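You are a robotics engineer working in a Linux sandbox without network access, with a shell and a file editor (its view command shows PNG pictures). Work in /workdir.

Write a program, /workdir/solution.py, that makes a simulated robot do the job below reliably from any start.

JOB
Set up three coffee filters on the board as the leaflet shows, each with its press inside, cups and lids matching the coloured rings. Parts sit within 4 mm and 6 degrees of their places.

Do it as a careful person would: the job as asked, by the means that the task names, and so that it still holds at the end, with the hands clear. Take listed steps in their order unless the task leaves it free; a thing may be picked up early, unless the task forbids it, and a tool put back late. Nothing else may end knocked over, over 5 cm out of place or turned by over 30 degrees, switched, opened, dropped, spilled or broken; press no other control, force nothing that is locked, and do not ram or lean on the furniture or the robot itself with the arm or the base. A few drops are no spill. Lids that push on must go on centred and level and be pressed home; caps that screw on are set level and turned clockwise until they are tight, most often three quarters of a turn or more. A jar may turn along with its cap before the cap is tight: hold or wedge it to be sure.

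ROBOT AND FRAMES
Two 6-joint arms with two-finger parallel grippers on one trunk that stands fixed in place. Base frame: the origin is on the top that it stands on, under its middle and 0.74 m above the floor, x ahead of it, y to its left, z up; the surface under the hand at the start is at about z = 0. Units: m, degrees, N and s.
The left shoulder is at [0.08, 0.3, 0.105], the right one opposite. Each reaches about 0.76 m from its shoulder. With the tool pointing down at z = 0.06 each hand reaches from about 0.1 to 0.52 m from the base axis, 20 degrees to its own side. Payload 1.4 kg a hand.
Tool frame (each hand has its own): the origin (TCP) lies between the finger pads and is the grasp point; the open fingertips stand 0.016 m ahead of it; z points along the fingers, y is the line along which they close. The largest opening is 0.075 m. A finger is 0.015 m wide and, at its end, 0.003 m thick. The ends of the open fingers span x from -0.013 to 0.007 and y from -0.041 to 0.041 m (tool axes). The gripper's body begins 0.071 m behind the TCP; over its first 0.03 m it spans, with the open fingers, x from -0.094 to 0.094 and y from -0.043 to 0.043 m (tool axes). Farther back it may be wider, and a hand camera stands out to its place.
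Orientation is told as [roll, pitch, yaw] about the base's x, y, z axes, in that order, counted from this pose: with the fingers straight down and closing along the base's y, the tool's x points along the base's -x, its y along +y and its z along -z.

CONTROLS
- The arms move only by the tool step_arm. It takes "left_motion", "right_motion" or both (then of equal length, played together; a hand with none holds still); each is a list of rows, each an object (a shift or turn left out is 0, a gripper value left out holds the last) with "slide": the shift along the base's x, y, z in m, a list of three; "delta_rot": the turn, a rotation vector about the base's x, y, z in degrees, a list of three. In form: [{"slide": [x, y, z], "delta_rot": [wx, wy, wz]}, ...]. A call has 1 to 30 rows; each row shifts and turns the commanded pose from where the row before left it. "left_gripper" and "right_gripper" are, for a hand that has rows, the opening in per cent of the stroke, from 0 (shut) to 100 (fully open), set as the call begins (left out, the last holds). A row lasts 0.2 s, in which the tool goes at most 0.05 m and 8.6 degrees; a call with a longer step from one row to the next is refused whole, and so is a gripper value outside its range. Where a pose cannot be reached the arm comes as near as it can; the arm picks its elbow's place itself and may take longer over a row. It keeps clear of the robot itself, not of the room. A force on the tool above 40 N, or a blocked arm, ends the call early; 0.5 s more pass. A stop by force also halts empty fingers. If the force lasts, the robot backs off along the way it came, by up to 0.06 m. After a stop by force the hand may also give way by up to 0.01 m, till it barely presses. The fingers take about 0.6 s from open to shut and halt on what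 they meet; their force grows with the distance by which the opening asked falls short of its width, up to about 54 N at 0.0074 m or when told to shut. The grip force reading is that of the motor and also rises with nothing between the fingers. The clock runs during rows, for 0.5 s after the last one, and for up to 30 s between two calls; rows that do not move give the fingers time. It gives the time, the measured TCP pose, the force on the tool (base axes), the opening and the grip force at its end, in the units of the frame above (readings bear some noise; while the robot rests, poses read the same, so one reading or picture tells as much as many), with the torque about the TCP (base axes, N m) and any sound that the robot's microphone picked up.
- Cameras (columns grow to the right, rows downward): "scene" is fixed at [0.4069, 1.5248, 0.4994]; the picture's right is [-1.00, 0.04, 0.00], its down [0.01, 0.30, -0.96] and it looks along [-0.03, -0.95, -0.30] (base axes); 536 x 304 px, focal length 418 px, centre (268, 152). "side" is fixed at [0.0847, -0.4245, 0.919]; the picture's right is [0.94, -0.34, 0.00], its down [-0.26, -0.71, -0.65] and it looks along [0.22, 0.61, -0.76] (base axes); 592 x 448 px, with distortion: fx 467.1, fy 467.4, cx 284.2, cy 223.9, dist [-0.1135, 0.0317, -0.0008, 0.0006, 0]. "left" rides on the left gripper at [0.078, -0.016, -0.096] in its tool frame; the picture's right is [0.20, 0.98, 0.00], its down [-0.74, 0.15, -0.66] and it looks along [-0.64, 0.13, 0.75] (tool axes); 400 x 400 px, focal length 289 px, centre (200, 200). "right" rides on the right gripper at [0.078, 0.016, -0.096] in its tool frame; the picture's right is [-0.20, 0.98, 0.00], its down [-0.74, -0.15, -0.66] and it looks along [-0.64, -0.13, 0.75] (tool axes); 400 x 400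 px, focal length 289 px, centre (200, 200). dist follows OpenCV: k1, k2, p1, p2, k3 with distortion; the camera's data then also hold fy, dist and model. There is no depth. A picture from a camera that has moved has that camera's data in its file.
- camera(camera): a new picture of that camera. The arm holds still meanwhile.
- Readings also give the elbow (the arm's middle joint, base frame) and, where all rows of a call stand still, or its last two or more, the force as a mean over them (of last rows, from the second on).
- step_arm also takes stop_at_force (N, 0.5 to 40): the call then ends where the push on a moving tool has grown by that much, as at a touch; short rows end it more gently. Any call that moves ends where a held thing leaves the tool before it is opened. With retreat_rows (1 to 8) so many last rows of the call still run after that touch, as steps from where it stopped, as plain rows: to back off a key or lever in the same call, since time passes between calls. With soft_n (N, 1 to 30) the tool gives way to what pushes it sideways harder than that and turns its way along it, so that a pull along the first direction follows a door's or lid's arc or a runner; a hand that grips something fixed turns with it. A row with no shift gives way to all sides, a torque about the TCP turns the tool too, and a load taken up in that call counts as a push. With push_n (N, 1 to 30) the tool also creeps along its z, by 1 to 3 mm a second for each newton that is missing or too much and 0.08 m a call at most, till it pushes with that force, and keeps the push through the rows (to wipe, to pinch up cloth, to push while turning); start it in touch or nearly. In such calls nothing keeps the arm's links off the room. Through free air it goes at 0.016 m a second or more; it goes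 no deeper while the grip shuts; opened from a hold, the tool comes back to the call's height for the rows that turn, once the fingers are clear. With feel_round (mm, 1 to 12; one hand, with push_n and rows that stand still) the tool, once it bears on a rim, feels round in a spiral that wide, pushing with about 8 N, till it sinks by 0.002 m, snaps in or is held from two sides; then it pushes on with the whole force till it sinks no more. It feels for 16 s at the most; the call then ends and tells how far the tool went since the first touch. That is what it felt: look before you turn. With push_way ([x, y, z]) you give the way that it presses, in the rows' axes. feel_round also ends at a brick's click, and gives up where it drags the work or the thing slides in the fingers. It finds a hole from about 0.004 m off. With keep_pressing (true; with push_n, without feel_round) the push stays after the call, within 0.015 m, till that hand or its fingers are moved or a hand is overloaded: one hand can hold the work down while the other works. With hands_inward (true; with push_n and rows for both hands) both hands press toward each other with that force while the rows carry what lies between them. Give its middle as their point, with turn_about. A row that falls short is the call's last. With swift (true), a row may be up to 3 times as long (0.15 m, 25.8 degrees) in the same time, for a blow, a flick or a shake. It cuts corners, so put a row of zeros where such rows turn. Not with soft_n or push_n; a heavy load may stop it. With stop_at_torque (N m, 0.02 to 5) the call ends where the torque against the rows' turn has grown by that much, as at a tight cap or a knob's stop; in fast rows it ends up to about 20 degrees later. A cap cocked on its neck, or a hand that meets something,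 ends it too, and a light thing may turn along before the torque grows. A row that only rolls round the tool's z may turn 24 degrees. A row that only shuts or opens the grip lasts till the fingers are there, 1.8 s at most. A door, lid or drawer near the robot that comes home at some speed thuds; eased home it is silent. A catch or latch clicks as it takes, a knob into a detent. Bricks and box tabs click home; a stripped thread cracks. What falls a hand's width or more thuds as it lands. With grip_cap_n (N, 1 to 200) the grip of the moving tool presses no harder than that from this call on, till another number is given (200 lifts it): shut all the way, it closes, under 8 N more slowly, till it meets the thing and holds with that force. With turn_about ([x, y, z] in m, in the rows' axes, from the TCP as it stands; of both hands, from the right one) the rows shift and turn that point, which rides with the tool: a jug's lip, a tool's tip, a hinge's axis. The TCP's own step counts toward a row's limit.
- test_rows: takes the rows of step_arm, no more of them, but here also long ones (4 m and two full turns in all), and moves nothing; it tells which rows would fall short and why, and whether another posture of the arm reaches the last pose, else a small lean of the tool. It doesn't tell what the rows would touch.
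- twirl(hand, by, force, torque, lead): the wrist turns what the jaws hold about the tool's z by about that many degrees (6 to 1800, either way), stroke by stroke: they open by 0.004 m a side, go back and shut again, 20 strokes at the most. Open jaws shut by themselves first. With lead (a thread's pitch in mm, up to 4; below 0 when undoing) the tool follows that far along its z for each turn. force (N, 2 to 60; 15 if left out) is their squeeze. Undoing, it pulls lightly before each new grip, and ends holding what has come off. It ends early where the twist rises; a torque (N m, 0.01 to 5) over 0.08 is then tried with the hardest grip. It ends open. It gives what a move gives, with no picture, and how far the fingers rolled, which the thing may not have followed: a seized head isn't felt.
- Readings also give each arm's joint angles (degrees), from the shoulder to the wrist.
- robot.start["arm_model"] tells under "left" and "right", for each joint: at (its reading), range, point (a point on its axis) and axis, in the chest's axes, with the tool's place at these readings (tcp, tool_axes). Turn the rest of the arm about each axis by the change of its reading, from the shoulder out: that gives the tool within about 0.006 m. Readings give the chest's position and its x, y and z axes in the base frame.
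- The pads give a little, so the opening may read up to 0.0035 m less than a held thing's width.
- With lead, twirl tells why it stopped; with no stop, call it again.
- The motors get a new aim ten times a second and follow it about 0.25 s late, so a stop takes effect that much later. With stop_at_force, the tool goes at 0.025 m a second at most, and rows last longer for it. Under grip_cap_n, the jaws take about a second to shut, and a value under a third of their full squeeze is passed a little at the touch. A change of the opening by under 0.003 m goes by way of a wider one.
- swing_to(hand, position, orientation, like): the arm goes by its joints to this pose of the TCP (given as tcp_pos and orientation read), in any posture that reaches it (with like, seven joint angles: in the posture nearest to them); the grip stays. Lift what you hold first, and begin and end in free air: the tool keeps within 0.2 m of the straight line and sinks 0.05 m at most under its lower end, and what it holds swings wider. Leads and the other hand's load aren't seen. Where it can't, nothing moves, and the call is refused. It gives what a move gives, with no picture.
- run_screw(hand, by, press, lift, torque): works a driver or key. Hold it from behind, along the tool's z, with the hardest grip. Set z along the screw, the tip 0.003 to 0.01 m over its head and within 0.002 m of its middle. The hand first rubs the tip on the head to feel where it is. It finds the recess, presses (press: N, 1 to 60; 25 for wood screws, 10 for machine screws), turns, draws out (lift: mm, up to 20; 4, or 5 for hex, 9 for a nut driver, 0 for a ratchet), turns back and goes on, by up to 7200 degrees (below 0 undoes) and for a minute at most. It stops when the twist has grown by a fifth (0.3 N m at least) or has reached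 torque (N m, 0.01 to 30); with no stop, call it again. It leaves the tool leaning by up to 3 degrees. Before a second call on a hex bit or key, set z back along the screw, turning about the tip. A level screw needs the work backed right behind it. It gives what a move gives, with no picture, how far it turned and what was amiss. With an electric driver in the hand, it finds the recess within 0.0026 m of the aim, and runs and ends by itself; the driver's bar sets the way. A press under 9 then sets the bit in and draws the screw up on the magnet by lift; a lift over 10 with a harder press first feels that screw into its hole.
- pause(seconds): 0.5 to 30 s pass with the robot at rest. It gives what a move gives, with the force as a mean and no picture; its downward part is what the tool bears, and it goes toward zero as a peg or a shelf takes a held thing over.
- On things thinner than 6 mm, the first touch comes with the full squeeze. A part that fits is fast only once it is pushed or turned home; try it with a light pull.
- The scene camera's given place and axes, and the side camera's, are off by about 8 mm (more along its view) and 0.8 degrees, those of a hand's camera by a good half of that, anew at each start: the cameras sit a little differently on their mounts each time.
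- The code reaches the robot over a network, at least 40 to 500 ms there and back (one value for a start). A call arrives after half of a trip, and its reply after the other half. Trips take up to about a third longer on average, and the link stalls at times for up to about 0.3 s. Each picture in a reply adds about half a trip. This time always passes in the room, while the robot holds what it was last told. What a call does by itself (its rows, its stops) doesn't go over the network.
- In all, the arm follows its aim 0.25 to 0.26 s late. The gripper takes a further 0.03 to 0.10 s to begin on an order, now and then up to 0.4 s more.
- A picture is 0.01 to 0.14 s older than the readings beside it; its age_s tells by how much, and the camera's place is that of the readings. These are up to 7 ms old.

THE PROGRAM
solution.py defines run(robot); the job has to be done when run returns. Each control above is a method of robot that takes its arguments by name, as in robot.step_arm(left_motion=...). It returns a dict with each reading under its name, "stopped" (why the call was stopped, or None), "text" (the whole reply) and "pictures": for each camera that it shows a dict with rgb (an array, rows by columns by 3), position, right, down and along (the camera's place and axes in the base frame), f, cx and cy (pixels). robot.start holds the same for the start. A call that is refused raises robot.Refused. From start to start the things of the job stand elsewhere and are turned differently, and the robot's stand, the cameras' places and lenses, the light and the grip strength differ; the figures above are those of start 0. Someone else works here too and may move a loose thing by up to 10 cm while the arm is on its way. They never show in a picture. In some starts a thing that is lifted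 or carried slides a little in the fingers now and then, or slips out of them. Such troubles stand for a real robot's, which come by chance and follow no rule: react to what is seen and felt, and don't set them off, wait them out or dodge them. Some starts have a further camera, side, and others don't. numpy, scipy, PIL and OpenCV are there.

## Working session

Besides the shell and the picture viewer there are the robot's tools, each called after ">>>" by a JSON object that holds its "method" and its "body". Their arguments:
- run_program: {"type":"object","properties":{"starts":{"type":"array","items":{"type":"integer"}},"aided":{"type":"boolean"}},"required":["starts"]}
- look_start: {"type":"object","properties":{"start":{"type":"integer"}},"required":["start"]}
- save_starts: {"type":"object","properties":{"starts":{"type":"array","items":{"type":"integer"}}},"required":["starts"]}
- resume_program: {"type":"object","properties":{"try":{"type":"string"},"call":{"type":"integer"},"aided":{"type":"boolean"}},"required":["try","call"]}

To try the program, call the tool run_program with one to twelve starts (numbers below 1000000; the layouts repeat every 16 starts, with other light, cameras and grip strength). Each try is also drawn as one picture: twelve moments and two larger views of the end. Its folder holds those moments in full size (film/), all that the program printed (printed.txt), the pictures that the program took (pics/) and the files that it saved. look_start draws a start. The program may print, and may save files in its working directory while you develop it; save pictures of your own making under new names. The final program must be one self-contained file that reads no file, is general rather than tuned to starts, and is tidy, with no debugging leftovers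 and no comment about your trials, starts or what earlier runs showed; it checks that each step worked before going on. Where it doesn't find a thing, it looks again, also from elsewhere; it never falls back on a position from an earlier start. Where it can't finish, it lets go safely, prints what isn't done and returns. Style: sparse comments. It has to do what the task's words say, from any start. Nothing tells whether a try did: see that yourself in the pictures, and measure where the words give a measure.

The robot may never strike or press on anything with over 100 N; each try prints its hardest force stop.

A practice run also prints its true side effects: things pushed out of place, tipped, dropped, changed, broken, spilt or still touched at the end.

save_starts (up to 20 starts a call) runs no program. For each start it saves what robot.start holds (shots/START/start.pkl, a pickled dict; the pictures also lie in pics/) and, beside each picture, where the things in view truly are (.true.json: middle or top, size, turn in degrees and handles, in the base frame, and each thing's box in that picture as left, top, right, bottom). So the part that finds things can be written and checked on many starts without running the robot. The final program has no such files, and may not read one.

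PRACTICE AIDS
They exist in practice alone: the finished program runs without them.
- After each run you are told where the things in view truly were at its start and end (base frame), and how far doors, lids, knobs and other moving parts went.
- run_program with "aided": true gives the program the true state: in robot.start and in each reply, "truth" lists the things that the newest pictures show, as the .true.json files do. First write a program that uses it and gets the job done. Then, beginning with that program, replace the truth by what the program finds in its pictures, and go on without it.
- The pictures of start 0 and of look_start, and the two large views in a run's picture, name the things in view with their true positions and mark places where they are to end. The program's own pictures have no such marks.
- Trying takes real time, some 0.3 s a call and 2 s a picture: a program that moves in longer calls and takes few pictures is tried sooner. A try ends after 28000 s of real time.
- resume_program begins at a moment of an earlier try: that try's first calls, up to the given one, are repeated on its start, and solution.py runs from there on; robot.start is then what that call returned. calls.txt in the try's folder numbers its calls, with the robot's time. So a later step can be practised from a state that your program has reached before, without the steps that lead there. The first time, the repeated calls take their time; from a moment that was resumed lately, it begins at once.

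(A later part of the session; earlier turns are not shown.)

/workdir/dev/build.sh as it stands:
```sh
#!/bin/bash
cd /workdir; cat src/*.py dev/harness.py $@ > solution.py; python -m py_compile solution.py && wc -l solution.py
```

```bash
cd /workdir && cat src/f_plan.py src/g_arm.py
```

```text
class Grasp:
    """How a kind of part is held and seated; lengths in mm.

    point lies in the tool frame and comes within slack of the part's axis at the given level. seat
    is the height of the part's foot over the foot of what it sits on; it enters that at entry.
    tilts bound the fingers' lean in degrees when it is seated.
    """

    def __init__(self, point, level, slack, width, opening, release, back, seat, entry, tilts):
        self.point, self.tilts = np.array(point) * MM, tilts
        self.level, self.slack, self.width, self.opening, self.release, self.back, self.seat, self.entry = (
            np.array([level, slack, width, opening, release, back, seat, entry]) * MM)

    def target(self, pose):
        return pose[:3] + self.level * pose[3:]

    def tcp(self, pose, R):
        return self.target(pose) - apply(R, self.point)

    def depth(self, base):
        return self.entry - self.seat if base else 0

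    def hover(self, base):
        return self.depth(base) + 0.021

    def away(self, R):
        """The shift back along the fingers that takes them clear of the part."""
        return R[..., 2] / np.minimum(R[..., 2:, 2], -0.55) * self.back


GRASPS = {
    'glass': Grasp((-2, 0, 0), 58, 2.2, 57, 75, 72, 50, 19, 31, (-5, 45)),
    'cup': Grasp((-2, 0, 0), 44, 2.2, 56, 75, 72, 48, 69.2, 75, (-5, 45)),
    'press': Grasp((-1, 0, 6), 25, 1.4, 12, 36, 22, 42, 22, 58, (5, 33)),
    'lid': Grasp((-1, 0, 6), 28.5, 1.4, 14, 36, 32, 36, 52, 58, (-5, 33)),
}
TILTS, TURNS = np.arange(-10, 65, 2) * DEG, np.arange(-100, 101, 5) * DEG


def hand_balls(width, lens):
    """Points with radii that cover the hand, in the tool frame."""
    balls = [(0.085, lens[1] + y, -0.107, 0.02) for y in (-0.009, 0.009)] + [(0.04, lens[1] / 2, -0.125, 0.02)]
    balls += [(-0.0445, 0, z, 0.045) for z in (-0.11, -0.15, -0.19)]
    for side in (-1, 1):
        for z in (0.015, 0, -0.015, -0.03, -0.046, -0.062):
            far, thick = (np.interp(-z, -FINGER[:, 0], FINGER[:, k]) for k in (1, 2))
            balls += [(x, side * (width + thick) / 2, z, thick / 2 * (z < 0)) for x in (FINGER_EDGE, far)]
        balls += [(x, side * y, -0.082, 0.018) for x in (-0.078, -0.045, -0.012) for y in (0.02, 0.055)]
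    return np.array(balls)


def box_distance(X, middle, axes, half):
    d = abs((X - middle) @ axes) - half
    return norm(np.maximum(d, 0)) + np.minimum(d.max(-1), 0)


def rod_distance(X, a, b):
    along = np.clip(dot(X - a, b - a) / dot(b - a, b - a), 0, 1)[..., None]
    return norm(X - a - along * (b - a))


class Planner:
    """Chooses postures and ways that keep clear of everything known."""

    def __init__(self, world, sight):
        self.world, self.sight, self.foot = world, sight, world.chain.foot
        self.random, self.barred, self.area = np.random.default_rng(0), np.zeros((0, 6)), None

    def columns(self, skip):
        """Obstacles as cylinders: pose, radius, bottom, top."""
        trunk, other = upright(np.zeros(3)), upright(self.foot * [1, -1, 1])
        columns = [(*trunk, 0.056, 0, 0.075), (*trunk, 0.024, 0, 0.12), (*upright(-0.03 * EX), 0.03, 0, 1), (*other, 0.09, 0, 0.5)]
        for thing in self.world.things:
            if thing.found and thing not in skip:
                columns += [(*self.world.pose(thing), *bulk) for bulk in thing.shape.bulk]
        return np.array(columns)

    def distance(self, X, skip):
        """How far points are from the obstacles, the board and the leaflet behind it."""
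        c = self.columns(skip)
        foot, axis, (radius, bottom, top) = c[:, :3], c[:, 3:6], c[:, 6:].T
        along = X @ axis.T - dot(foot, axis)
        out = np.sqrt(abs(dot(X, X)[..., None] - 2 * X @ foot.T + dot(foot, foot) - along ** 2)) - radius
        over = np.maximum(along - top, bottom - along)
        d = np.where((out > 0) & (over > 0), np.hypot(out, over), np.maximum(out, over)).min(-1)
        board = self.sight.board()
        if board:
            middle, axes = board
            d = np.minimum(d, box_distance(X, middle + 0.31 * axes[:, 1], axes, [0.36, 0.14, 0.28]))
            d = np.minimum(d, box_distance(X, middle, axes, BOARD))
        return d

    def clearance(self, q, width, skip=(), load=None):
        """The least gap round the hand and arm at each posture; load is points in the tool frame."""
        p, R, joints, _ = self.world.tool(q)
        balls = hand_balls(width, self.world.lens)
        if load is not None:
            balls = np.r_[balls, np.c_[load, 0 * load[:, 0]]]
        hand = p[:, None] + balls[:, :3] @ R.transpose(0, 2, 1)
        shoulder, elbow, knuckle = (joints[:, k, None] for k in (1, 2, 3))
        X = np.concatenate([hand, elbow + np.linspace(0, 1, 5)[:, None] * (knuckle - elbow)], 1)
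        gap = np.minimum(self.distance(X, skip), X[..., 2]) - np.r_[balls[:, 3], [0.045] * 5]
        own = np.min([rod_distance(hand, shoulder, elbow) - 0.036, rod_distance(hand, self.foot, self.foot + 0.09 * UP) - 0.042,
                      box_distance(hand, self.foot, np.eye(3), [0.036, 0.1, 0.02])], 0) - balls[:, 3]
        if load is not None:
            own = np.c_[own, self.mount_distance(hand[:, -len(load):])]
        return np.min([gap.min(1), own.min(1), np.maximum(self.leeway(q, width), 0.002)], 0)

    def mount_distance(self, X):
        """How far points are from the space over the arm's base plate, where a load would catch."""
        return box_distance(X, self.foot, np.eye(3), [0.03, 0.112, 0.06])

    def lift(self, part, foot, R):
        """The shift that takes a part out of its seat, off the table, or out from beside the base plate."""
        grasp, crowding = GRASPS[part.kind], part.shape.radius + 0.008 - self.mount_distance(foot)
        if foot[2] > 0.015:
            return grasp.hover(part.base) * UP
        if crowding > -0.012:
            return 0.014 * UP + unit((foot - self.foot) * [1, 1, 0]) * max(crowding, 0)
        return 0.6 * grasp.away(R)

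    def leeway(self, q, width):
        """How far the arm, as it reads its own posture, is from refusing to come nearer to the robot."""
        p, R, joints, _ = self.world.chain.forward(q)
        side = np.sign(self.world.lens[1])
        balls = np.array([(0.079, 0.02 * side, -0.115, 0.024), (0.06, 0.012 * side, -0.116, 0.022)] + [
            (x, s * y, z, r) for s in (-1, 1) for x, y, z, r in
            ((-0.001, width / 2 - 0.006, 0.003, 0.02), (-0.013, width / 2 + 0.007, -0.058, 0.03), (-0.075, 0.045, -0.056, 0.022))])
        X, shoulder = p[:, None] + balls[:, :3] @ R.transpose(0, 2, 1), joints[:, 1, None]
        gap = np.min([box_distance(X, self.foot, np.eye(3), [0.028, 0.106, 0.053]), norm(X - shoulder) - 0.041,
                      rod_distance(X, shoulder, joints[:, 2, None]) - 0.038, box_distance(X, 0, np.eye(3), [0.03, 0.028, 0.076]),
                      rod_distance(X, 0.034 * EX, UP - 0.335 * EX) - 0.019], 0) - balls[:, 3]
        return np.minimum(gap.min(1) + 0.002, 0.12 * norm(q[:, None] - self.barred).min(1, initial=9) - 0.006)

    def bar(self, postures):
        """Keeps later plans away from postures that the arm would not or could not take."""
        self.barred = np.vstack([self.barred, postures])

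    def cost(self, poses, R, width, skip):
        """The price of passing through tool places with the axes R; infinite where it can't."""
        q, room = self.world.joints(np.array(poses), R)
        room = room.min(0)
        gap = np.full(room.shape, -1.0)
        able = room > 1.5 * DEG
        if able.any():
            gap[able] = np.min([self.clearance(each[able], width, skip) for each in q], 0)
        cost = (np.maximum(0.022 - gap, 0) / 0.007) ** 2 + (np.maximum(7 * DEG - room, 0) / (3 * DEG)) ** 2
        return np.where(gap > 0.003, cost, np.inf)

    def headings(self, place, turns=TURNS):
        return heading(place - self.foot) + turns

    def grips(self, pose):
        """The tool's axes for holding a part, by tilt from the part's axis and turn round it."""
        return swing(UP, pose[3:]) @ tool_axes(self.headings(pose[:3]), TILTS[:, None])

    def pick_costs(self, part, pose):
        grasp, R = GRASPS[part.kind], self.grips(pose)
        p = grasp.tcp(pose, R)
        poses = [p, p + self.lift(part, pose[:3], R), p + grasp.away(R)]
        return self.cost(poses, R, grasp.opening, [part, part.base] if part.base else [part]) + (TURNS / (45 * DEG)) ** 2

    def place_costs(self, part, base, R, p):
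        """Costs of setting a part down from the tool poses R, p."""
        grasp = GRASPS[part.kind]
        poses = [p, p + grasp.hover(base) * UP, p + grasp.away(R)]
        return self.cost(poses, R, grasp.release, [part, base] if base and part.kind == 'press' else [part])

    def upright_costs(self, part, base, foot):
        R = self.grips(upright(foot))
        return self.place_costs(part, base, R, GRASPS[part.kind].tcp(upright(foot), R)) + (TURNS / (45 * DEG)) ** 2

    def seat(self, part, base):
        """Where a part's foot belongs: on its base, and as near the ring's middle as that allows."""
        below = self.world.place(base)
        inward = np.clip((self.world.place(base.root()) - below) * [0.5, 0.5, 0], -0.7 * MM, 0.7 * MM)
        return below + inward + GRASPS[part.kind].seat * UP

    def transfer(self, part, base):
        """The tool's axes for taking a part, and a spot on the table if it must be taken anew."""
        pose = self.world.pose(part)
        pick = self.pick_costs(part, pose)
        least, most = np.array(GRASPS[part.kind].tilts) * DEG
        final = self.upright_costs(part, base, self.seat(part, base)).min(1) + ((TILTS / DEG - 22) / 10) ** 2
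        final[(TILTS < least) | (TILTS > most)] = np.inf
        total, spot = pick.min(1) + final, None
        if total.min() > 12:
            best = total.min()
            for place in self.free_spots(part):
                onward = (self.pick_costs(part, upright(place)).min(1) + final).min()
                if onward < 10:
                    costs = pick.min(1) + self.upright_costs(part, None, place).min(1) + onward + 8 + TILTS
                    if costs.min() < best:
                        best, total, spot = costs.min(), costs, place
        if not np.isfinite(total.min()):
            return None, None
        k = np.argmin(total)
        return self.grips(pose)[k, np.argmin(pick[k])], spot

    def free_spots(self, part):
        """Roomy places on the table among the parts, near the given one and easy to reach."""
        foot = self.world.place(part) * [1, 1, 0]
        grid = corners([np.arange(0, 0.7, 0.02), np.arange(-0.6, 0.6, 0.02), [0.0]])
        grid = grid[(grid[:, :2] @ self.area[:, :2].T + self.area[:, 2]).max(1) < 0.03]
        room = np.minimum(self.distance(grid + 0.005 * UP, [part]), norm(grid - self.foot) - 0.15)
        score = np.minimum(room, 0.11) - 0.1 * norm(grid - foot) - 0.5 * np.maximum(abs(norm(grid - self.foot) - 0.39) - 0.1, 0)
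        spots = []
        for i in np.argsort(-score):
            if room[i] > 0.06 and len(spots) < 6 and all(norm(grid[i] - s) > 0.06 for s in spots):
                spots.append(grid[i])
        return spots

    def stretch_costs(self, a, b, width, skip, load, up, doubts):
        """The price of going straight by the joints from each a to each b."""
        s = np.linspace(0, 1, 14)[:, None, None]
        q = a + s * (b - a)
        gap = self.clearance(q.reshape(-1, 6), width, skip, load).reshape(q.shape[:2])
        p, R = self.world.chain.forward(q)[:2]
        length = norm(np.diff(p, axis=0)).sum(0) + 0.08 * norm(b - a)
        risk = (np.maximum(0.035 - gap, 0) / 0.008) ** 2
        for thing in doubts:
            place = self.world.place(thing)
            low = np.maximum(thing.shape.height + 0.05 - p[..., 2], 0) * (norm((p - place)[..., :2]) < 0.18)
            risk += (low / 0.008) ** 2
        cost = length * (1 + risk.mean(0))
        free = gap[1:-1].min(0) > np.minimum(0.004 + 0.025 * length, np.minimum(gap[0], gap[-1]) - 0.001)
        if up is not None:
            leans = lean(R @ up)
            free &= leans.max(0) < leans[[0, -1]].max(0, initial=6 * DEG) + 3 * DEG
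        return np.where(free, cost, np.inf), length

    def route(self, start, goal, width, skip, load, up, doubts):
        """Postures from start to goal. The load's axis up stays upright; doubts may have been moved."""
        args = width, skip, load, up, doubts
        (direct,), (length,) = self.stretch_costs(start[None], goal[None], *args)
        if direct < 1.6 * length + 0.1:
            return [goal]
        best, way = direct, [goal]
        for scatter in (0.02, 0.06, 0.12):
            first, last = (self.vias(q, up, scatter, width, skip, load) for q in (start, goal))
            out = self.stretch_costs(np.broadcast_to(start, first.shape), first, *args)[0]
            home = self.stretch_costs(last, np.broadcast_to(goal, last.shape), *args)[0]
            i, j = np.nonzero(np.isfinite(out[:, None] + home))
            some = self.random.permutation(len(i))[:150]
            if len(some):
                i, j = i[some], j[some]
                costs = out[i] + self.stretch_costs(first[i], last[j], *args)[0] + home[j]
                k = np.argmin(costs)
                if costs[k] < best:
                    best, way = costs[k], [first[i[k]], last[j[k]], goal]
            if best < 3 * length + 0.6:
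                break
        return way if np.isfinite(best) else None

    def vias(self, q, up, scatter, width, skip, load):
        """The posture itself and some in free air above and round it."""
        p, R = self.world.tool(q)[:2]
        n = 200
        shift = self.random.normal(0, scatter, (n, 3)) * [1, 1, 0]
        shift[:, 2] = self.random.uniform(min(p[2], 0.15), max(0.29, p[2] + 0.03), n) - p[2]
        turn = rot(self.random.normal(0, 5 * scatter, (n, 1)) * UP) @ R
        if up is None:
            turn = turn @ rot(self.random.normal(0, 0.1 + scatter, (n, 1)) * EY)
        vias, room = self.world.joints(p + shift, turn)
        vias = vias[room > 2 * DEG][:40]
        return np.r_[q[None], vias[self.clearance(vias, width, skip, load) > 0.015][:18]] if len(vias) else q[None]


class Lookout:
    """Chooses views from above that show the most of where wanted things may be."""
    GRID = corners([np.arange(-0.05, 0.86, 0.025), np.arange(-0.8, 0.81, 0.025), [0.0]])

    def __init__(self, planner):
        self.world, self.sight, self.planner = planner.world, planner.sight, planner
        free = np.pad(~self.sight.hand_mask(hand_hulls(0)), 1)
        self.room = cv2.distanceTransform(np.uint8(free), cv2.DIST_L2, 3)
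        self.unseen = np.ones(len(self.GRID))

    def chance(self, q, X):
        """How likely a part at each point X is to be made out from each posture."""
        p, R = self.world.tool(q)[:2]
        (lens, lens_axes), pic = self.world.mount(), self.sight.pic
        rays = X + 0.03 * UP - (p + R @ lens)[:, None]
        Y = rays @ R @ lens_axes
        depth = np.maximum(Y[..., 2], 0.01)
        u, v = np.clip(Y[..., :2] / depth[..., None] * pic.f + pic.centre + 1, 0, pic.size + 1).astype(int).transpose(2, 0, 1)
        whole = self.room[v, u] * depth / pic.f > 0.055
        return whole * np.interp(norm(rays), [0.35, 0.7], [0.8, 0.2]) * np.interp(lean(-unit(rays)), [0.3, 1], [1, 0.4])

    def looked(self, q):
        self.unseen *= 1 - self.chance(q[None], self.GRID)[0]

    def best(self, q, wanted, placed=()):
        """The next posture from which to look for wanted things, and at placed ones."""
        world, random, n = self.world, self.planner.random, 400
        board, odds = self.sight.board(), 0
        wide = np.exp(-0.5 * (norm(self.GRID - (board[0] if board else world.chain.foot + 0.3 * EX)) / 0.3) ** 2)
        for thing in wanted:
            near = np.exp(-0.5 * (norm((self.GRID - world.place(thing))[:, :2]) / 0.07) ** 2) * thing.found
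            each = (near + 0.005 * wide) * self.unseen * self.sight.workspace(self.GRID)
            odds = odds + each / each.sum()
        X = np.array([world.place(t) for t in placed] + list(self.GRID if wanted else []))
        odds = np.r_[np.ones(len(placed)), odds if wanted else []]

        turn, shoulder, height, side, roll = random.uniform([-100, -35, 58, 28, 90], [75, 25, 95, 52, 116], (n, 5)).T
        flip = random.choice([-1, 1], n)
        views = np.c_[turn, shoulder, height - shoulder, np.full(n, 84), 90 - flip * side, flip * roll] * DEG
        views = views[(self.planner.clearance(views, 0) > 0.04) & (world.tool(views)[0][:, 2] > 0.24)]
        return views[np.argmax(self.chance(views, X) @ odds * np.exp(-0.08 * norm(views - q)))]


class Setback(Exception):
    """A step didn't work; the part in question is tried again from the beginning."""


class Arm:
    """Moves one arm. A joint only turns once its aim leads it by more than its friction band."""
    BAND = np.array([[-0.3, -0.45, -0.5, -0.55, -0.35, -0.35], [0.25, 0.35, 0.35, 0.3, 0.2, 0.25]]) * DEG

    def __init__(self, robot, hand):
        self.robot, self.hand = robot, hand
        self.chain = Chain(robot.start, hand)
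        self.aim_pose = read_pose(robot.start, hand)
        self.aim = self.q = self.chain.inverse(*self.aim_pose)[0]
        self.way = np.zeros(6)
        self.usual, self.band, self.centred = self.BAND.copy(), self.BAND.copy(), np.zeros(6, bool)
        self.stopped, self.adrift = None, True
        self.width = robot.start[hand + '_gripper_width']

    def rows(self, postures):
        rows, (p, R) = [], self.aim_pose
        for next_p, next_R in zip(*self.chain.forward(np.array(postures))[:2]):
            rows.append({'slide': (next_p - p).tolist(), 'delta_rot': (rotvec(next_R @ R.T) / DEG).tolist()})
            p, R = next_p, next_R
        return rows

    def refuses(self, postures):
        """The numbers of the postures that the arm would fall short of."""
        reply = self.robot.test_rows(**{self.hand + '_motion': self.rows(postures)})
        short = re.search(r'fall short: row ([\d, ]+)', reply['text'])
        return [int(n) - 1 for n in re.findall(r'\d+', short[1])] if short else []

    def play(self, postures, width=None, **options):
        """Runs one row for each posture; tells whether all of them ran."""
        if width is not None:
            options[self.hand + '_gripper'] = float(np.clip(100 * width / STROKE, 0, 100))
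        postures = [*np.linspace(self.aim, postures[0], int(norm(postures[0] - self.aim) / (4 * DEG)) + 2)[1:-1], *postures]
        for i in range(0, len(postures), 30):
            part = postures[i:i + 30]
            reply = self.robot.step_arm(**{self.hand + '_motion': self.rows(part)}, **options)
            self.read(reply)
            short = reply['stopped'] or 'out of reach' in reply['text']
            self.aim = self.q + self.band.mean(0) if short else part[-1]
            self.aim_pose = self.chain.forward(self.aim)[:2]
            if short or self.adrift:
                self.anchor(reply)
            if short:
                self.centred, self.stopped = np.zeros(6, bool), reply['stopped']
                return False
        return True

    def read(self, reply):
        before, self.q = self.q, self.chain.inverse(*read_pose(reply, self.hand))[0]
        self.width = reply[self.hand + '_gripper_width']
        self.way = np.clip(self.way + (self.q - before) / (0.12 * DEG), -1, 1)

    def anchor(self, reply):
        """A call that ends early leaves the commanded pose unknown; this sets it outright."""
        p, R = self.aim_pose
        angles = Rotation.from_matrix(R @ TOOL_DOWN).as_euler('xyz', degrees=True)
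        try:
            self.read(self.robot.swing_to(hand=self.hand, position=p.tolist(), orientation=angles.tolist(),
                                          like=list(reply[self.hand + '_joint angles'])))
            self.adrift = False
        except self.robot.Refused:
            self.adrift = True

    def paced(self, way, pace, rows=None):
        """A posture for each row along the way, starting and ending gently."""
        nodes = np.array([self.q, *way])
        s = np.linspace(0, len(way), 20 * len(way) + 1)
        q = np.stack([np.interp(s, np.arange(len(nodes)), column) for column in nodes.T], 1)
        p, R = self.chain.forward(q)[:2]
        turn = norm(rotvec(R[1:] @ R[:-1].transpose(0, 2, 1)))
        along = np.r_[0, np.cumsum(np.maximum(norm(np.diff(p, axis=0)), 0.28 * turn) + 1e-9)]
        n = min(int(np.ceil(along[-1] / pace)), (rows or 999) - 4)
        speed = np.minimum(3, np.minimum(np.arange(n + 4), np.arange(n + 4)[::-1]) + 1) if n > 1 else np.ones(1)
        return np.stack([np.interp(np.cumsum(speed) / speed.sum() * along[-1], along, column) for column in q.T], 1)

    def follow(self, way, pace=0.03, width=None, **options):
        """Goes through postures by the joints; tells whether it got to the end."""
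        start = at = turned = self.q
        aims, direction, band = [], np.zeros(6), self.band
        rest = np.where(self.centred, np.clip(self.aim - start, *band), band.mean(0))
        for q in self.paced(way, pace):
            goes = abs(q - at) > 0.04 * DEG
            turned = np.where(goes & (np.sign(q - at) != direction), at, turned)
            direction, at = np.where(goes, np.sign(q - at), direction), np.where(goes, q, at)
            aims.append(at + np.select([direction < 0, direction > 0], band, rest))
        aims = np.clip(aims, *(self.chain.limits + [0.3 * DEG, -0.3 * DEG]).T)
        if not self.play([*aims, aims[-1]], width, **options):
            return not self.stopped and norm(self.aim_pose[0] - self.chain.forward(way[-1])[0]) < 6 * MM
        side, far = direction == np.array([[-1], [1]]), abs(at - turned) > 1.5 * DEG
        lead = self.aim - self.q
        self.usual = within(self.usual + 0.15 * (side & far) * (within(lead, self.usual, DEG) - self.usual), self.BAND, 0.7 * DEG)
        change = (side * (lead - band)).sum(0) * np.where(abs(self.q - start) < 0.05 * DEG, 1, 0.7)
        # With the elbow nearly straight the lead is mostly noise.
        change[1:4] *= np.interp(self.q[2], [30 * DEG, 55 * DEG], [0.4, 1])
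        self.band = within(band + np.where(side, change, change * np.where(far, 0.5, 0.2)), self.usual, 0.9 * DEG)
        self.way, self.centred = np.where(far, direction, self.way), direction == 0
        return True

    def grip(self, width, rows=4, **options):
        return self.play([self.aim] * rows, width, **options)
```

```bash
cd /workdir && cat src/h_job.py; cat dev/harness.py; cat dev/drop.py; cat dev/h1.py dev/h2.sh
```

```text
SURVEY = np.array([[-70, -15, 80, 84, 50, 114], [-45, 5, 60, 84, 50, 114], [-20, -5, 68, 84, 50, 114],
                   [5, -15, 80, 84, 50, 114], [30, -5, 68, 84, 50, 114], [52, -25, 90, 84, 50, 114]]) * DEG
BASES = {'glass': 'ring', 'cup': 'glass', 'press': 'cup', 'lid': 'cup'}
SQUEEZE = 25


class Worker:
    """One arm with what it knows of the table."""

    def __init__(self, robot, hand):
        self.robot, self.hand, self.arm = robot, hand, Arm(robot, hand)
        self.world = World(self.arm.chain, hand)
        self.sight = Sight(self.world)
        self.planner = Planner(self.world, self.sight)
        self.sight.take(robot.start['pictures'][hand], self.arm.q, self.arm.way, self.arm.width)

    def rise(self):
        self.arm.follow([np.r_[self.arm.q[0], np.array([-5, 85, 84, 90]) * DEG, self.arm.q[5]]])

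    def park(self):
        self.arm.follow([np.array([-40, -20, 95, 84, 90, 0]) * DEG], width=STROKE)

    def look(self, discover=()):
        data = self.robot.camera(camera=self.hand)['pictures'][self.hand]
        self.sight.take(data, self.arm.q, self.arm.way, self.arm.width)
        if self.sight.held:
            self.sight.watch_grip()
        self.sight.track()
        if discover:
            self.sight.discover(discover)
        return self.sight.seen

    def tool(self):
        return self.world.tool(self.arm.q, self.arm.way)[:2]

    def check(self, done):
        held = self.sight.held
        if held and self.arm.width < GRASPS[held.kind].width - 6 * MM:
            p, R = self.tool()
            self.sight.let_go((p + R @ self.sight.in_tool()[0]) * [1, 1, 0], None)
            held.misses = 2
            raise Setback(f'the {held} slipped out')
        if not done:
            self.planner.bar(self.arm.q)
            raise Setback('the arm was stopped')

    def travel(self, goal, width=None, beyond=(), target=None):
        """Goes to a posture by a free way, unless it or the postures beyond are out of reach."""
        held, load, up = self.sight.held, None, None
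        if held:
            foot, up = self.sight.in_tool()
            a, radius = np.arange(8) * np.pi / 4, held.shape.bulk[0, 0]
            load = foot + radius * np.c_[np.cos(a), np.sin(a), 0 * a] @ swing(UP, up).T
        doubts = [t for t in self.world.things if t is target or t.found and t.misses]
        for _ in range(4):
            way = self.planner.route(self.arm.q, goal, max(width or 0, self.arm.width), [held], load, up, doubts)
            if way is None:
                break
            postures = np.array([*self.arm.paced(way, 0.04, 24), *beyond])
            refused = self.arm.refuses(postures)
            if not refused:
                self.check(self.arm.follow(way, 0.022 if held else 0.035, width))
                return True
            self.planner.bar(postures[refused])
            if refused[-1] >= len(postures) - len(beyond) - 1:
                return False
        self.planner.bar(goal)
        return False

    def slide(self, p, R, pace=0.01):
        """Takes the tool along a straight line to its true pose p, R."""
        here, axes = self.tool()
        s = np.linspace(0, 1, int(norm(p - here) / 0.015) + 2)[1:, None]
        way, room = self.world.joints(here + s * (p - here), rot(s * rotvec(R @ axes.T)) @ axes, self.arm.way)
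        self.check(room.min() > -1 * DEG and self.arm.follow(list(way), pace))

    def levers(self, point):
        """A point of the tool, and how each joint moves it."""
        p, R, points, axes = self.world.tool(self.arm.q, self.arm.way)
        return p + R @ point, cross(axes, p + R @ point - points)

    def trim(self, point, goal, tolerance, tries=5):
        """Brings a point of the tool to goal by the first three joints; gives what is left."""
        for attempt in range(tries + 1):
            place, levers = self.levers(point)
            error, J = goal - place, levers[:3]
            if norm(error / tolerance) < 1 or attempt == tries:
                return error
            step = np.linalg.solve(J @ J.T + 1e-4 * np.eye(3), J @ error)
            step[abs(step) * norm(J) < 0.35 * min(tolerance)] = 0
            self.check(self.arm.follow([self.arm.q + np.r_[step, 0, 0, 0]], 0.005))

    def sink(self, point, level):
        """Lowers a point of the tool by the shoulder alone: the other joints' friction can't lead it astray."""
        for _ in range(2):
            place, levers = self.levers(point)
            if place[2] > level + 1 * MM:
                self.check(self.arm.follow([self.arm.q + np.eye(6)[1] * (level - place[2]) / levers[1, 2]], 0.004))

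    def finds_board(self, views):
        """Looks for the board from above, and tells whether it lies on this arm's side."""
        for goal in views:
            self.arm.follow([goal], 0.035, 0)
            self.look(SHAPES)
            rings = [self.world.place(t) for t in self.world.of_kind('ring') if t.found]
            if rings:
                return np.mean(rings, 0)[1] * self.arm.chain.foot[1] > 0
        return False

    def survey(self):
        """Finds all the things; if some stay missing, others may have been mistaken, so it begins anew."""
        for attempt in range(3):
            lookout = Lookout(self.planner)
            for thing in self.world.things if attempt else ():
                thing.found = False
            for goal in SURVEY if attempt else SURVEY[[1, 0, 3, 4, 5]]:
                self.arm.follow([goal], 0.035, 0)
                self.look(SHAPES)
                lookout.looked(self.arm.q)
            if not self.search(lookout, 16):
                break
        self.planner.area = ConvexHull([self.world.place(t)[:2] for t in self.world.things if t.found]).equations

    def search(self, lookout, views):
        """Looks from ever new places till each loose thing has been seen twice; gives those still wanted."""
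        for view in range(views + 1):
            wanted = [t for t in self.world.things if not t.base and (not t.found or t.misses > 1 or t.hits < 2)]
            if not wanted or view == views:
                return wanted
            self.note('search', *wanted)
            for thing in wanted:
                thing.misses += 1
            once = [t for t in wanted if t.found and t.hits == 1 and t.misses < 3]
            if self.travel(lookout.best(self.arm.q, [t for t in wanted if t not in once], once), 0):
                self.look(SHAPES)
                lookout.looked(self.arm.q)

    def inspect(self, parts):
        """Looks at parts on the board from above; gives those that it could not make out."""
        lookout, parts = Lookout(self.planner), list(parts)
        for _ in range(3):
            if parts and self.travel(lookout.best(self.arm.q, [], parts), 0):
                seen = self.look()
                parts = [t for t in parts if t not in seen]
        if parts: self.note('inspect unseen', *parts)
        return parts

    def posture(self, p, R):
        return self.world.joints(p, R)[0]

    def approach(self, part, base):
        """Brings the open hand before a part; gives its axes, and a spot if the part needs a second grip."""
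        grasp, planned = GRASPS[part.kind], self.world.pose(part)
        for _ in range(30):
            R, spot = self.planner.transfer(part, base)
            if R is None:
                break
            p = grasp.tcp(planned, R)
            beyond = self.posture(np.array([p + grasp.away(R) / 2, p - 1.5 * MM * UP, p + self.planner.lift(part, planned[:3], R)]), R)
            if self.travel(self.posture(p + grasp.away(R), R), grasp.opening, beyond, part):
                if part not in self.look():
                    part.misses += 2
                    raise Setback(f'the {part} is not where it was')
                if norm((self.world.pose(part) - planned) * np.repeat([1, 0.07], 3)) > 8 * MM:
                    raise Setback(f'the {part} has moved')
                return R, spot
        self.planner.barred = self.planner.barred[:0]
        raise Setback(f'the {part} is out of reach')

    def pick(self, part, R):
        grasp, world, base = GRASPS[part.kind], self.world, part.base
        try:
            self.slide(grasp.tcp(world.pose(part), R), R)
            self.look()
            error = self.trim(grasp.point, grasp.target(world.pose(part)), np.full(3, grasp.slack))
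            self.note('grasp', part, error)
            if part.misses or norm(error) > 3 * grasp.slack:
                raise Setback(f'the fingers did not get round the {part}')
            self.arm.grip(0, 6, grip_cap_n=SQUEEZE)
            if abs(self.arm.width - grasp.width) > 5 * MM:
                raise Setback(f'the {part} was not caught')
        except Setback:
            self.leave(part, grasp.release if base else grasp.opening)
            raise
        lift = self.planner.lift(part, world.place(part), R)
        self.sight.seize(part, self.arm.q, self.arm.way)
        self.look()
        self.slide(self.tool()[0] + lift, self.tool()[1])
        self.look()

    def carry_pose(self, foot, R):
        """The tool pose near the axes R at which the held part stands upright at foot."""
        place, up = self.sight.in_tool()
        axis = R @ up
        R = rot(unit(cross(axis, UP)) * lean(axis)[..., None]) @ R
        return foot - apply(R, place), R

    def carry(self, base, seat):
        """Takes the held part to a place over its seat."""
        part, planner = self.sight.held, self.planner
        grasp, R = GRASPS[part.kind], self.tool()[1]
        turns = planner.headings(seat) - heading(cross(R[:, 1], UP))
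        poses, axes = self.carry_pose(seat, rot(turns[:, None] * UP) @ R)
        for _ in range(8):
            costs = planner.place_costs(part, base, axes, poses) + (TURNS / (45 * DEG)) ** 2
            if not np.isfinite(costs.min()):
                break
            p, R = poses[np.argmin(costs)], axes[np.argmin(costs)]
            beyond = self.posture(np.array([p - 4 * MM * UP, p + grasp.away(R)]), R)
            if self.travel(self.posture(p + grasp.hover(base) * UP, R), None, beyond):
                return
        raise Setback(f'no posture to set the {part} down')

    def line_up(self, mouth):
        """Holds the part where the shoulder will swing it through mouth(), by pictures that show both."""
        part, rise = self.sight.held, 7 * MM
        for attempt in range(6):
            point, before = self.sight.in_tool()[0], self.arm.q
            lever, shoulder = self.levers(point)[1][1], self.world.tool(before)[3][1]
            goal, tip = mouth() + lever / lever[2] * rise, rot(shoulder * rise / lever[2])
            if not attempt or lean(self.world.axis(part) @ tip) > 2.5 * DEG:
                R = tip @ self.carry_pose(goal, self.tool()[1])[1]
                self.slide(goal - R @ point, R)
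            if attempt:
                error = self.trim(point, goal, np.array([0.8, 0.8, 2]) * MM)
                self.note('hover', part, error, part in self.sight.seen)
                if norm(error) > 7 * MM:
                    raise Setback(f'the {part} is held up')
            if self.arm.q is before:
                break
            self.look()

    def lower(self, seat, depth):
        """Sets the held part on its seat; tells whether it got there."""
        part, point = self.sight.held, self.sight.in_tool()[0]
        deep = depth > 9 * MM
        self.sink(point, seat()[2] + (depth - 4 * MM if deep else -0.5 * MM))
        self.note('sunk', part, self.levers(point)[0] - seat())
        if deep and norm((self.levers(point)[0] - seat())[:2]) < 2.5 * MM:
            for left in np.arange(depth - 14 * MM, 3 * MM, -12 * MM).tolist() + [1 * MM]:
                self.slide(*self.carry_pose(seat() + left * UP, self.tool()[1]), 0.005)
                self.note('deep', part, self.levers(point)[0] - seat())
            self.sink(point, seat()[2] - 0.5 * MM)
        self.look()
        error = self.world.place(part) - seat()
        self.note('down', part, error, part in self.sight.seen, round(lean(self.world.axis(part)) / DEG, 1))
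        return norm(error[:2]) < 2.4 * MM and error[2] < 2.5 * MM

    def place(self, base, spot):
        part = self.sight.held
        grasp, world = GRASPS[part.kind], self.world

        def seat():
            return self.planner.seat(part, base) if base else spot

        for _ in range(5):
            self.carry(base, seat())
            self.look()
            if base and base.misses:
                base.misses += 2
                raise Setback(f'the {base} is not where it was')
            if lean(world.axis(part)) > 7 * DEG:
                continue
            try:
                self.line_up(lambda: seat() + (grasp.depth(base) - 2 * MM) * UP)
                if self.lower(seat, grasp.depth(base)) or not base:
                    break
            except Setback as trouble:
                if not self.sight.held:
                    raise
                print(trouble)
            p, R = self.tool()
            self.slide(p + (seat()[2] + grasp.hover(base) - (p + R @ self.sight.in_tool()[0])[2]) * UP, R)
        else:
            raise Setback(f'the {part} does not go into its place')
        self.arm.grip(grasp.release)
        self.sight.let_go(np.r_[world.place(part)[:2], seat()[2]], base)
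        self.leave(part, grasp.release)
        self.note('left', part, world.place(part) - seat(), part in self.sight.seen, round(lean(world.axis(part)) / DEG, 1))

    def leave(self, part, width):
        if self.arm.width < width - 2 * MM:
            self.arm.grip(width)
        p, R = self.tool()
        self.slide(p + GRASPS[part.kind].away(R), R, 0.012)
        self.look()

    def put_aside(self):
        part = self.sight.held
        for spot in self.planner.free_spots(part) if part else ():
            try:
                return self.place(None, spot)
            except Setback as trouble:
                print(trouble)
                if not self.sight.held:
                    return

    def note(self, *what):
        pass

    def seated(self, part):
        if part is None or part.misses > 1 and part.kind != 'press':
            return False
        pose, below = self.world.pose(part), self.world.place(part.base)
        off = max(norm((pose[:3] - place)[:2]) for place in (below, self.world.place(part.root())))
        high = pose[2] - below[2] - GRASPS[part.kind].seat
        return off < 3.2 * MM and abs(high) < 3 * MM and lean(axis_of(pose)) < 4 * DEG

    def recover(self):
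        """Frees the hand and finds whatever has gone missing."""
        self.put_aside()
        gone = self.inspect(t for t in self.world.things if t.base and t.misses > 1 and t.kind != 'press')
        self.search(Lookout(self.planner), 12)
        for thing in gone:
            if thing.misses > 1:
                thing.base = None
        return self.search(Lookout(self.planner), 12)

    def set_up(self, kind, ring):
        world = self.world
        for _ in range(8):
            if self.seated(world.stacked(ring, kind)):
                return
            try:
                missing = self.recover()
                base = world.stacked(ring, BASES[kind])
                if missing:
                    print('not to be found: ' + ', '.join(map(str, missing)))
                if base is None or missing:
                    break
                loose = [t for t in world.of_kind(kind) if not t.base and t.colour in (None, ring.colour)]
                part = world.stacked(ring, kind) or min(loose, key=lambda t: norm(world.place(t) - world.place(ring)))
                R, spot = self.approach(part, base)
                self.pick(part, R)
                self.place(base if spot is None else None, spot)
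            except Setback as trouble:
                print(trouble)
        if not self.seated(world.stacked(ring, kind)):
            raise Setback(f'gave up on the {kind} of the {ring}')

    def work(self):
        rings = self.world.of_kind('ring')
        self.survey()
        for kind in GRASPS:
            for ring in rings:
                self.set_up(kind, ring)
            for part in self.inspect(self.world.of_kind(kind)):
                part.misses += 2
            for ring in rings:
                self.set_up(kind, ring)

    def undone(self):
        return [f'{kind} on the {ring}' for kind in GRASPS for ring in self.world.of_kind('ring')
                if not self.seated(self.world.stacked(ring, kind))]


def run(robot):
    workers = [Worker(robot, hand) for hand in ('left', 'right')]
    for worker in workers:
        worker.rise()
    for views in (SURVEY[2:4], SURVEY):
        for worker, other in (workers, workers[::-1]):
            other.park()
            if worker.finds_board(views):
                try:
                    worker.work()
                except Setback as trouble:
                    print(trouble)
                    worker.put_aside()
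                undone = worker.undone()
                print('Not done: ' + ', '.join(undone) if undone else 'All three filters are set up.')
                return
    print('Not done: the board was not found.')

import pickle, time, traceback
class Log:
    def __init__(s,robot): s.r=robot;s.L=[('start',{},robot.start)];s.start=robot.start;s.Refused=robot.Refused;s.t=0
    def __getattr__(s,n):
        def f(**k):
            r=getattr(s.r,n)(**k);s.L.append((n,k,r));s.t=r.get('time_s',s.t)
            if n=='test_rows' and 'fall short' in r['text']: _say('REFUSED',r['text'][:130])
            if n=='step_arm' and (r['stopped'] or 'reach' in r['text']): _say('STOP',r['stopped'],[l for l in r['text'].split('\n') if 'reach' in l])
            return r
        return f
_lines=[];_snaps={};_rb=None;_print=print
def _say(*a):
    _lines.append('%d t%.0f '%(len(_rb.L)-1,_rb.t)+' '.join(str((x*1000).round(1).tolist()) if isinstance(x,np.ndarray) else str(x) for x in a))
def print(*a): _say('PRINT',*a);_print(len(_rb.L)-1,*a)
Worker.note=lambda self,*a:_say(*a)
_look=Worker.look
_bar=Planner.bar
def _state(w): return dict(x=w.world.x.copy(),P=w.world.P.astype(np.float64).copy(),wq=w.world.q,things=[(t.found,w.world.things.index(t.base) if t.base else None,t.hits,t.misses) for t in w.world.things],held=w.world.things.index(w.sight.held) if w.sight.held else None,grip=w.sight.grip)
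def _look2(self,*a,**k):
    b=_state(self);r=_look(self,*a,**k);i=len(_rb.L)-1;e=_state(self);del e['P']
    _snaps[i]=dict(hand=self.hand,before=b,after=e,q=self.arm.q,way=self.arm.way,width=self.arm.width,discover=list(a[0]) if a else [],eye=self.sight.pic.eye,axes=self.sight.pic.axes,
        fits=[(str(t),f.quality,f.share,f.support,any(f is x for x in r.values()),f.pose) for t,f in self.sight.log],caller=[f.name for f in traceback.extract_stack()[-3:-1]])
    return r
Worker.look=_look2
_run=run
def run(robot):
    global _rb
    _rb=Log(robot);t0=time.time();c0=time.process_time()
    try: _run(_rb)
    except Exception: _say(traceback.format_exc());_print(traceback.format_exc()[-600:])
    _say('END wall %.0f cpu %.0f'%(time.time()-t0,time.process_time()-c0))
    _blob=pickle.dumps((_rb.L,_snaps));[open('log.%d'%(i//30000000),'wb').write(_blob[i:i+30000000]) for i in range(0,len(_blob),30000000)];open('notes.txt','w').write('\n'.join(_lines)+'\n')

def _work(self):
    self.survey();W=self.world;rng=np.random.default_rng(int(abs(self.arm.q[0])*1e5)%1000)
    mid,ax=self.sight.board()
    order=[W.of_kind(k)[i] for i in (1,0,2) for k in GRASPS]
    for n,part in enumerate(order[:8]):
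        try:
            self.recover()
            R,spot=self.approach(part,W.of_kind('ring')[1] if part.kind!='lid' else W.of_kind('ring')[1])
            home=W.place(part);self.pick(part,R)
            if n<4:
                to=mid+ax@np.array([(n-1.5)*0.095,rng.choice([-1,1])*rng.uniform(0.05,0.075),0]);z=0.09;tilt=0
            else:
                to=home;z=0.06;tilt=1
                if norm(home-self.arm.chain.foot)<0.26 or norm(home-self.arm.chain.foot)>0.55: to=self.planner.free_spots(part)[0]
            f,u=self.sight.in_tool();t0=np.arctan2(-u[0],-u[2])
            R=tool_axes(heading(to-self.arm.chain.foot),60*DEG if tilt and t0<40*DEG else 0 if tilt else t0)
            q=self.posture(to+(z+0.03*tilt)*UP-R@f,R)
            way=self.planner.route(self.arm.q,q,0.06,[part],None,None,[])
            self.arm.follow(way or [q],0.03)
            self.arm.grip(0.075);self.sight.let_go(to,None)
            self.arm.follow([self.posture(self.tool()[0]+0.1*UP,self.tool()[1])],0.03)
            part.hits=9;part.misses=-99
            print('dropped',part,to)
        except Setback as e: print(e)
    lookout=Lookout(self.planner)
    for k in range(2):
      for part in order[:8]:
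        self.travel(lookout.best(self.arm.q,[],[part]),0);self.look()
Worker.work=_work
exec(open('/workdir/dev/an.py').read())
np.set_printoptions(precision=0)
ims=[];lab=[]
for name,I in ((sys.argv[1],None),):
    r=Run(name);I=sorted(r.S)[-8:] if len(sys.argv)<3 else eval(sys.argv[2]);T={}
    for i in I:
        for t in r.L[i][2]['truth']:
            if (t['tilt']>2 or t['foot_top_z'][0]>0.004) and t['name'].split()[-1] in SHAPES and not (t['tilt']<2 and t['foot_top_z'][0] in (0.019,0.088)): T[(t['name'],tuple(t['centre']))]=t['tilt']
    for (nm,c0),tilt in T.items():
        c=np.array(c0);k=nm.split()[-1];col=nm.split()[0] if nm.split()[0] in COLOURS else None
        for i in I:
            W,S=r.relook(i,[])
            th=min([t for t in W.of_kind(k) if t.colour==col and not t.base],key=lambda t:norm(W.place(t)-c)+(t in S.seen))
            TT=[x for j in I for x in true_things(r.L[j][2]['truth'])]
            rings=[x[2] for x in true_things(r.st['truth']+r.L[I[1]][2]['truth']+r.L[I[2]][2]['truth']) if x[0]=='ring']
            off=np.mean([W.place(t) for t in W.of_kind('ring')],0)-np.mean(rings,0);c=np.array(c0)+off
            vis=S.pic.inside(c,20) and not S.hand_blocks(c[None],S.hulls)[0]
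            if not S.pic.inside(c,-60): continue
            S.log=[];t0=time.time();S.hunt(th,0.2);dt=time.time()-t0
            F=[(f,f.pose[:3]+axis_of(f.pose)*th.shape.height/2) for _,f in S.log if hasattr(f,'dbg')]
            good=[f for f,m in F if norm(m-c)<0.015 and abs(lean(axis_of(f.pose))/DEG-tilt)<15];bad=[f for f,m in F if f not in good]
            def b(G):
                G=[f for f in G if f.share>0.55]
                if not G: return '-'
                f=max(G,key=lambda f:f.quality*min(f.share,0.8));return 'q%.2f s%.2f n%.0f l%.0f d%.0f'%(f.quality,f.share,f.support,lean(axis_of(f.pose))/DEG,1000*norm(f.pose[:3]+axis_of(f.pose)*th.shape.height/2-c))
            if vis and good:
                f=max(good,key=lambda f:f.quality*min(f.share,0.8));u,v=S.pic.project(c)[0].round().astype(int);im=np.pad(overlay(r.rgb(i),[((k,None),f)],{},2),((120,120),(120,120),(0,0)));ims.append(im[2*v+30:2*v+210,2*u+30:2*u+210]);lab.append(i)
            if vis: print(k,tilt,i,'vis' if vis else '   ','%.1fs'%dt,'true',b(good),'| false',b(bad),flush=True)

pickle.dump((ims,lab),open('/tmp/%s.pkl'%name,'wb'))
cd /workdir;export OMP_NUM_THREADS=1 OPENBLAS_NUM_THREADS=1; timeout 500 python dev/h1.py 020_start2 > /tmp/h0.txt 2>&1 & timeout 500 python dev/h1.py 020_start5 > /tmp/h1.txt 2>&1; wait; cat /tmp/h0.txt /tmp/h1.txt | sed 's/ vis//'
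python -c "
exec(open('/workdir/dev/an.py').read())
A=[pickle.load(open('/tmp/020_start%d.pkl'%k,'rb')) for k in (2,5)];montage(A[0][0]+A[1][0],9,'view/a.png',A[0][1]+A[1][1])"
```

```bash
cd /workdir && dev/build.sh && cp -r src dev/src_v5 && cat dev/sum.sh dev/g1.py dev/an.py && ls runs | tail -5 && df -h /workdir | tail -1
```

```text
1763 solution.py
#!/bin/bash
for d in /workdir/runs/$1_*; do echo "== $(basename $d) $(tail -1 $d/notes.txt)"; grep -E "PRINT|STOP|REFUSED|unseen|Error|left.*False" $d/notes.txt | grep -v "All three" | cut -c1-${2:-130} | head -${3:-12}; done
exec(open('/workdir/dev/an.py').read())
import os
for name in sorted(os.listdir('runs')):
    if not name.startswith(tuple(sys.argv[1:])) or not glob.glob(f'runs/{name}/log.*'): continue
    r=Run(name);o=[];first=None;prev=None
    for i in sorted(r.S):
        a=r.S[i]['after']
        if a['held'] is None: prev=None;continue
        g=a['grip']
        if prev is not None:
            d,ang=norm(g[0]-prev[0])*1000,np.arccos(np.clip(g[1]@prev[1],-1,1))/DEG
            if d>3 or ang>5: o.append('%d:%s %.0fmm %.0fdeg'%(i,'RRRgggcccppplll'[a['held']],d,ang))
        prev=g
    print(name,o)
exec(open('/workdir/dev/lib.py').read())
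class Run:
    def __init__(s,name):
        s.L,s.S=pickle.loads(b''.join(open(f,'rb').read() for f in sorted(glob.glob(f'/workdir/runs/{name}/log.*'))));s.st=s.L[0][2]
    def restore(s,i,when='before'):
        n=s.S[i];h=n['hand'];W=World(Chain(s.st,h),h);W.mount_known=True;S=Sight(W);b=n[when];W.x=b['x'].copy();W.P=n['before']['P'].copy();W.q=b['wq']
        if len(W.x)==111:
            k=np.r_[np.arange(36),[36+6*j+m for j in range(15) for m in range(5)]];x=np.ones(126);x[k]=W.x;P=np.eye(126)*1e-6;P[np.ix_(k,k)]=W.P;W.x,W.P=x,P
        for t,(f,ba,hi,mi) in zip(W.things,b['things']): t.found,t.base,t.hits,t.misses=f,None if ba is None else W.things[ba],hi,mi
        S.held=None if b['held'] is None else W.things[b['held']];S.grip=b['grip'];return W,S,n
    def rgb(s,i): return s.L[i][2]['pictures'][s.S[i]['hand']]['rgb']
    def relook(s,i,discover=None):
        W,S,n=s.restore(i);S.take(s.L[i][2]['pictures'][n['hand']],n['q'],n['way'],n['width'])
        if S.held: S.watch_grip()
        S.track();d=n['discover'] if discover is None else discover
        if d: S.discover(d)
        return W,S
    def show(s,I,path='view/a.png',f=1,n=4,raw=False,crop=None):
        ims=[]
        for i in I:
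            if raw: im=big(s.rgb(i),f)
            else: W,S=s.relook(i);im=overlay(s.rgb(i),S.log,S.seen,f)
            ims.append(im if crop is None else im[crop[1]*f:crop[3]*f,crop[0]*f:crop[2]*f])
        montage(ims,n,path,I)
def moves(r,h):
    ch=Chain(r.st,h);p,R=read_pose(r.st,h);q=c=ch.inverse(p,R)[0];out=[]
    for i,(n,k,rep) in enumerate(r.L):
        if n!='step_arm' or h+'_motion' not in k: continue
        C=[c]
        for row in k[h+'_motion']: p=p+row.get('slide',0);R=rot(np.array(row.get('delta_rot',[0,0,0]))*DEG)@R;C.append(ch.inverse(p,R)[0])
        q2=ch.inverse(*read_pose(rep,h))[0];out.append((i,np.array(C)/DEG,q/DEG,q2/DEG,rep));q,c=q2,C[-1]
        if rep['stopped'] or 'out of reach' in rep['text']: p,R=read_pose(rep,h);c=q2
    return out
018_start56
018_start57
019_start47
020_start2
020_start5
/dev/vda        252G  5.0G   77G   7% /
```

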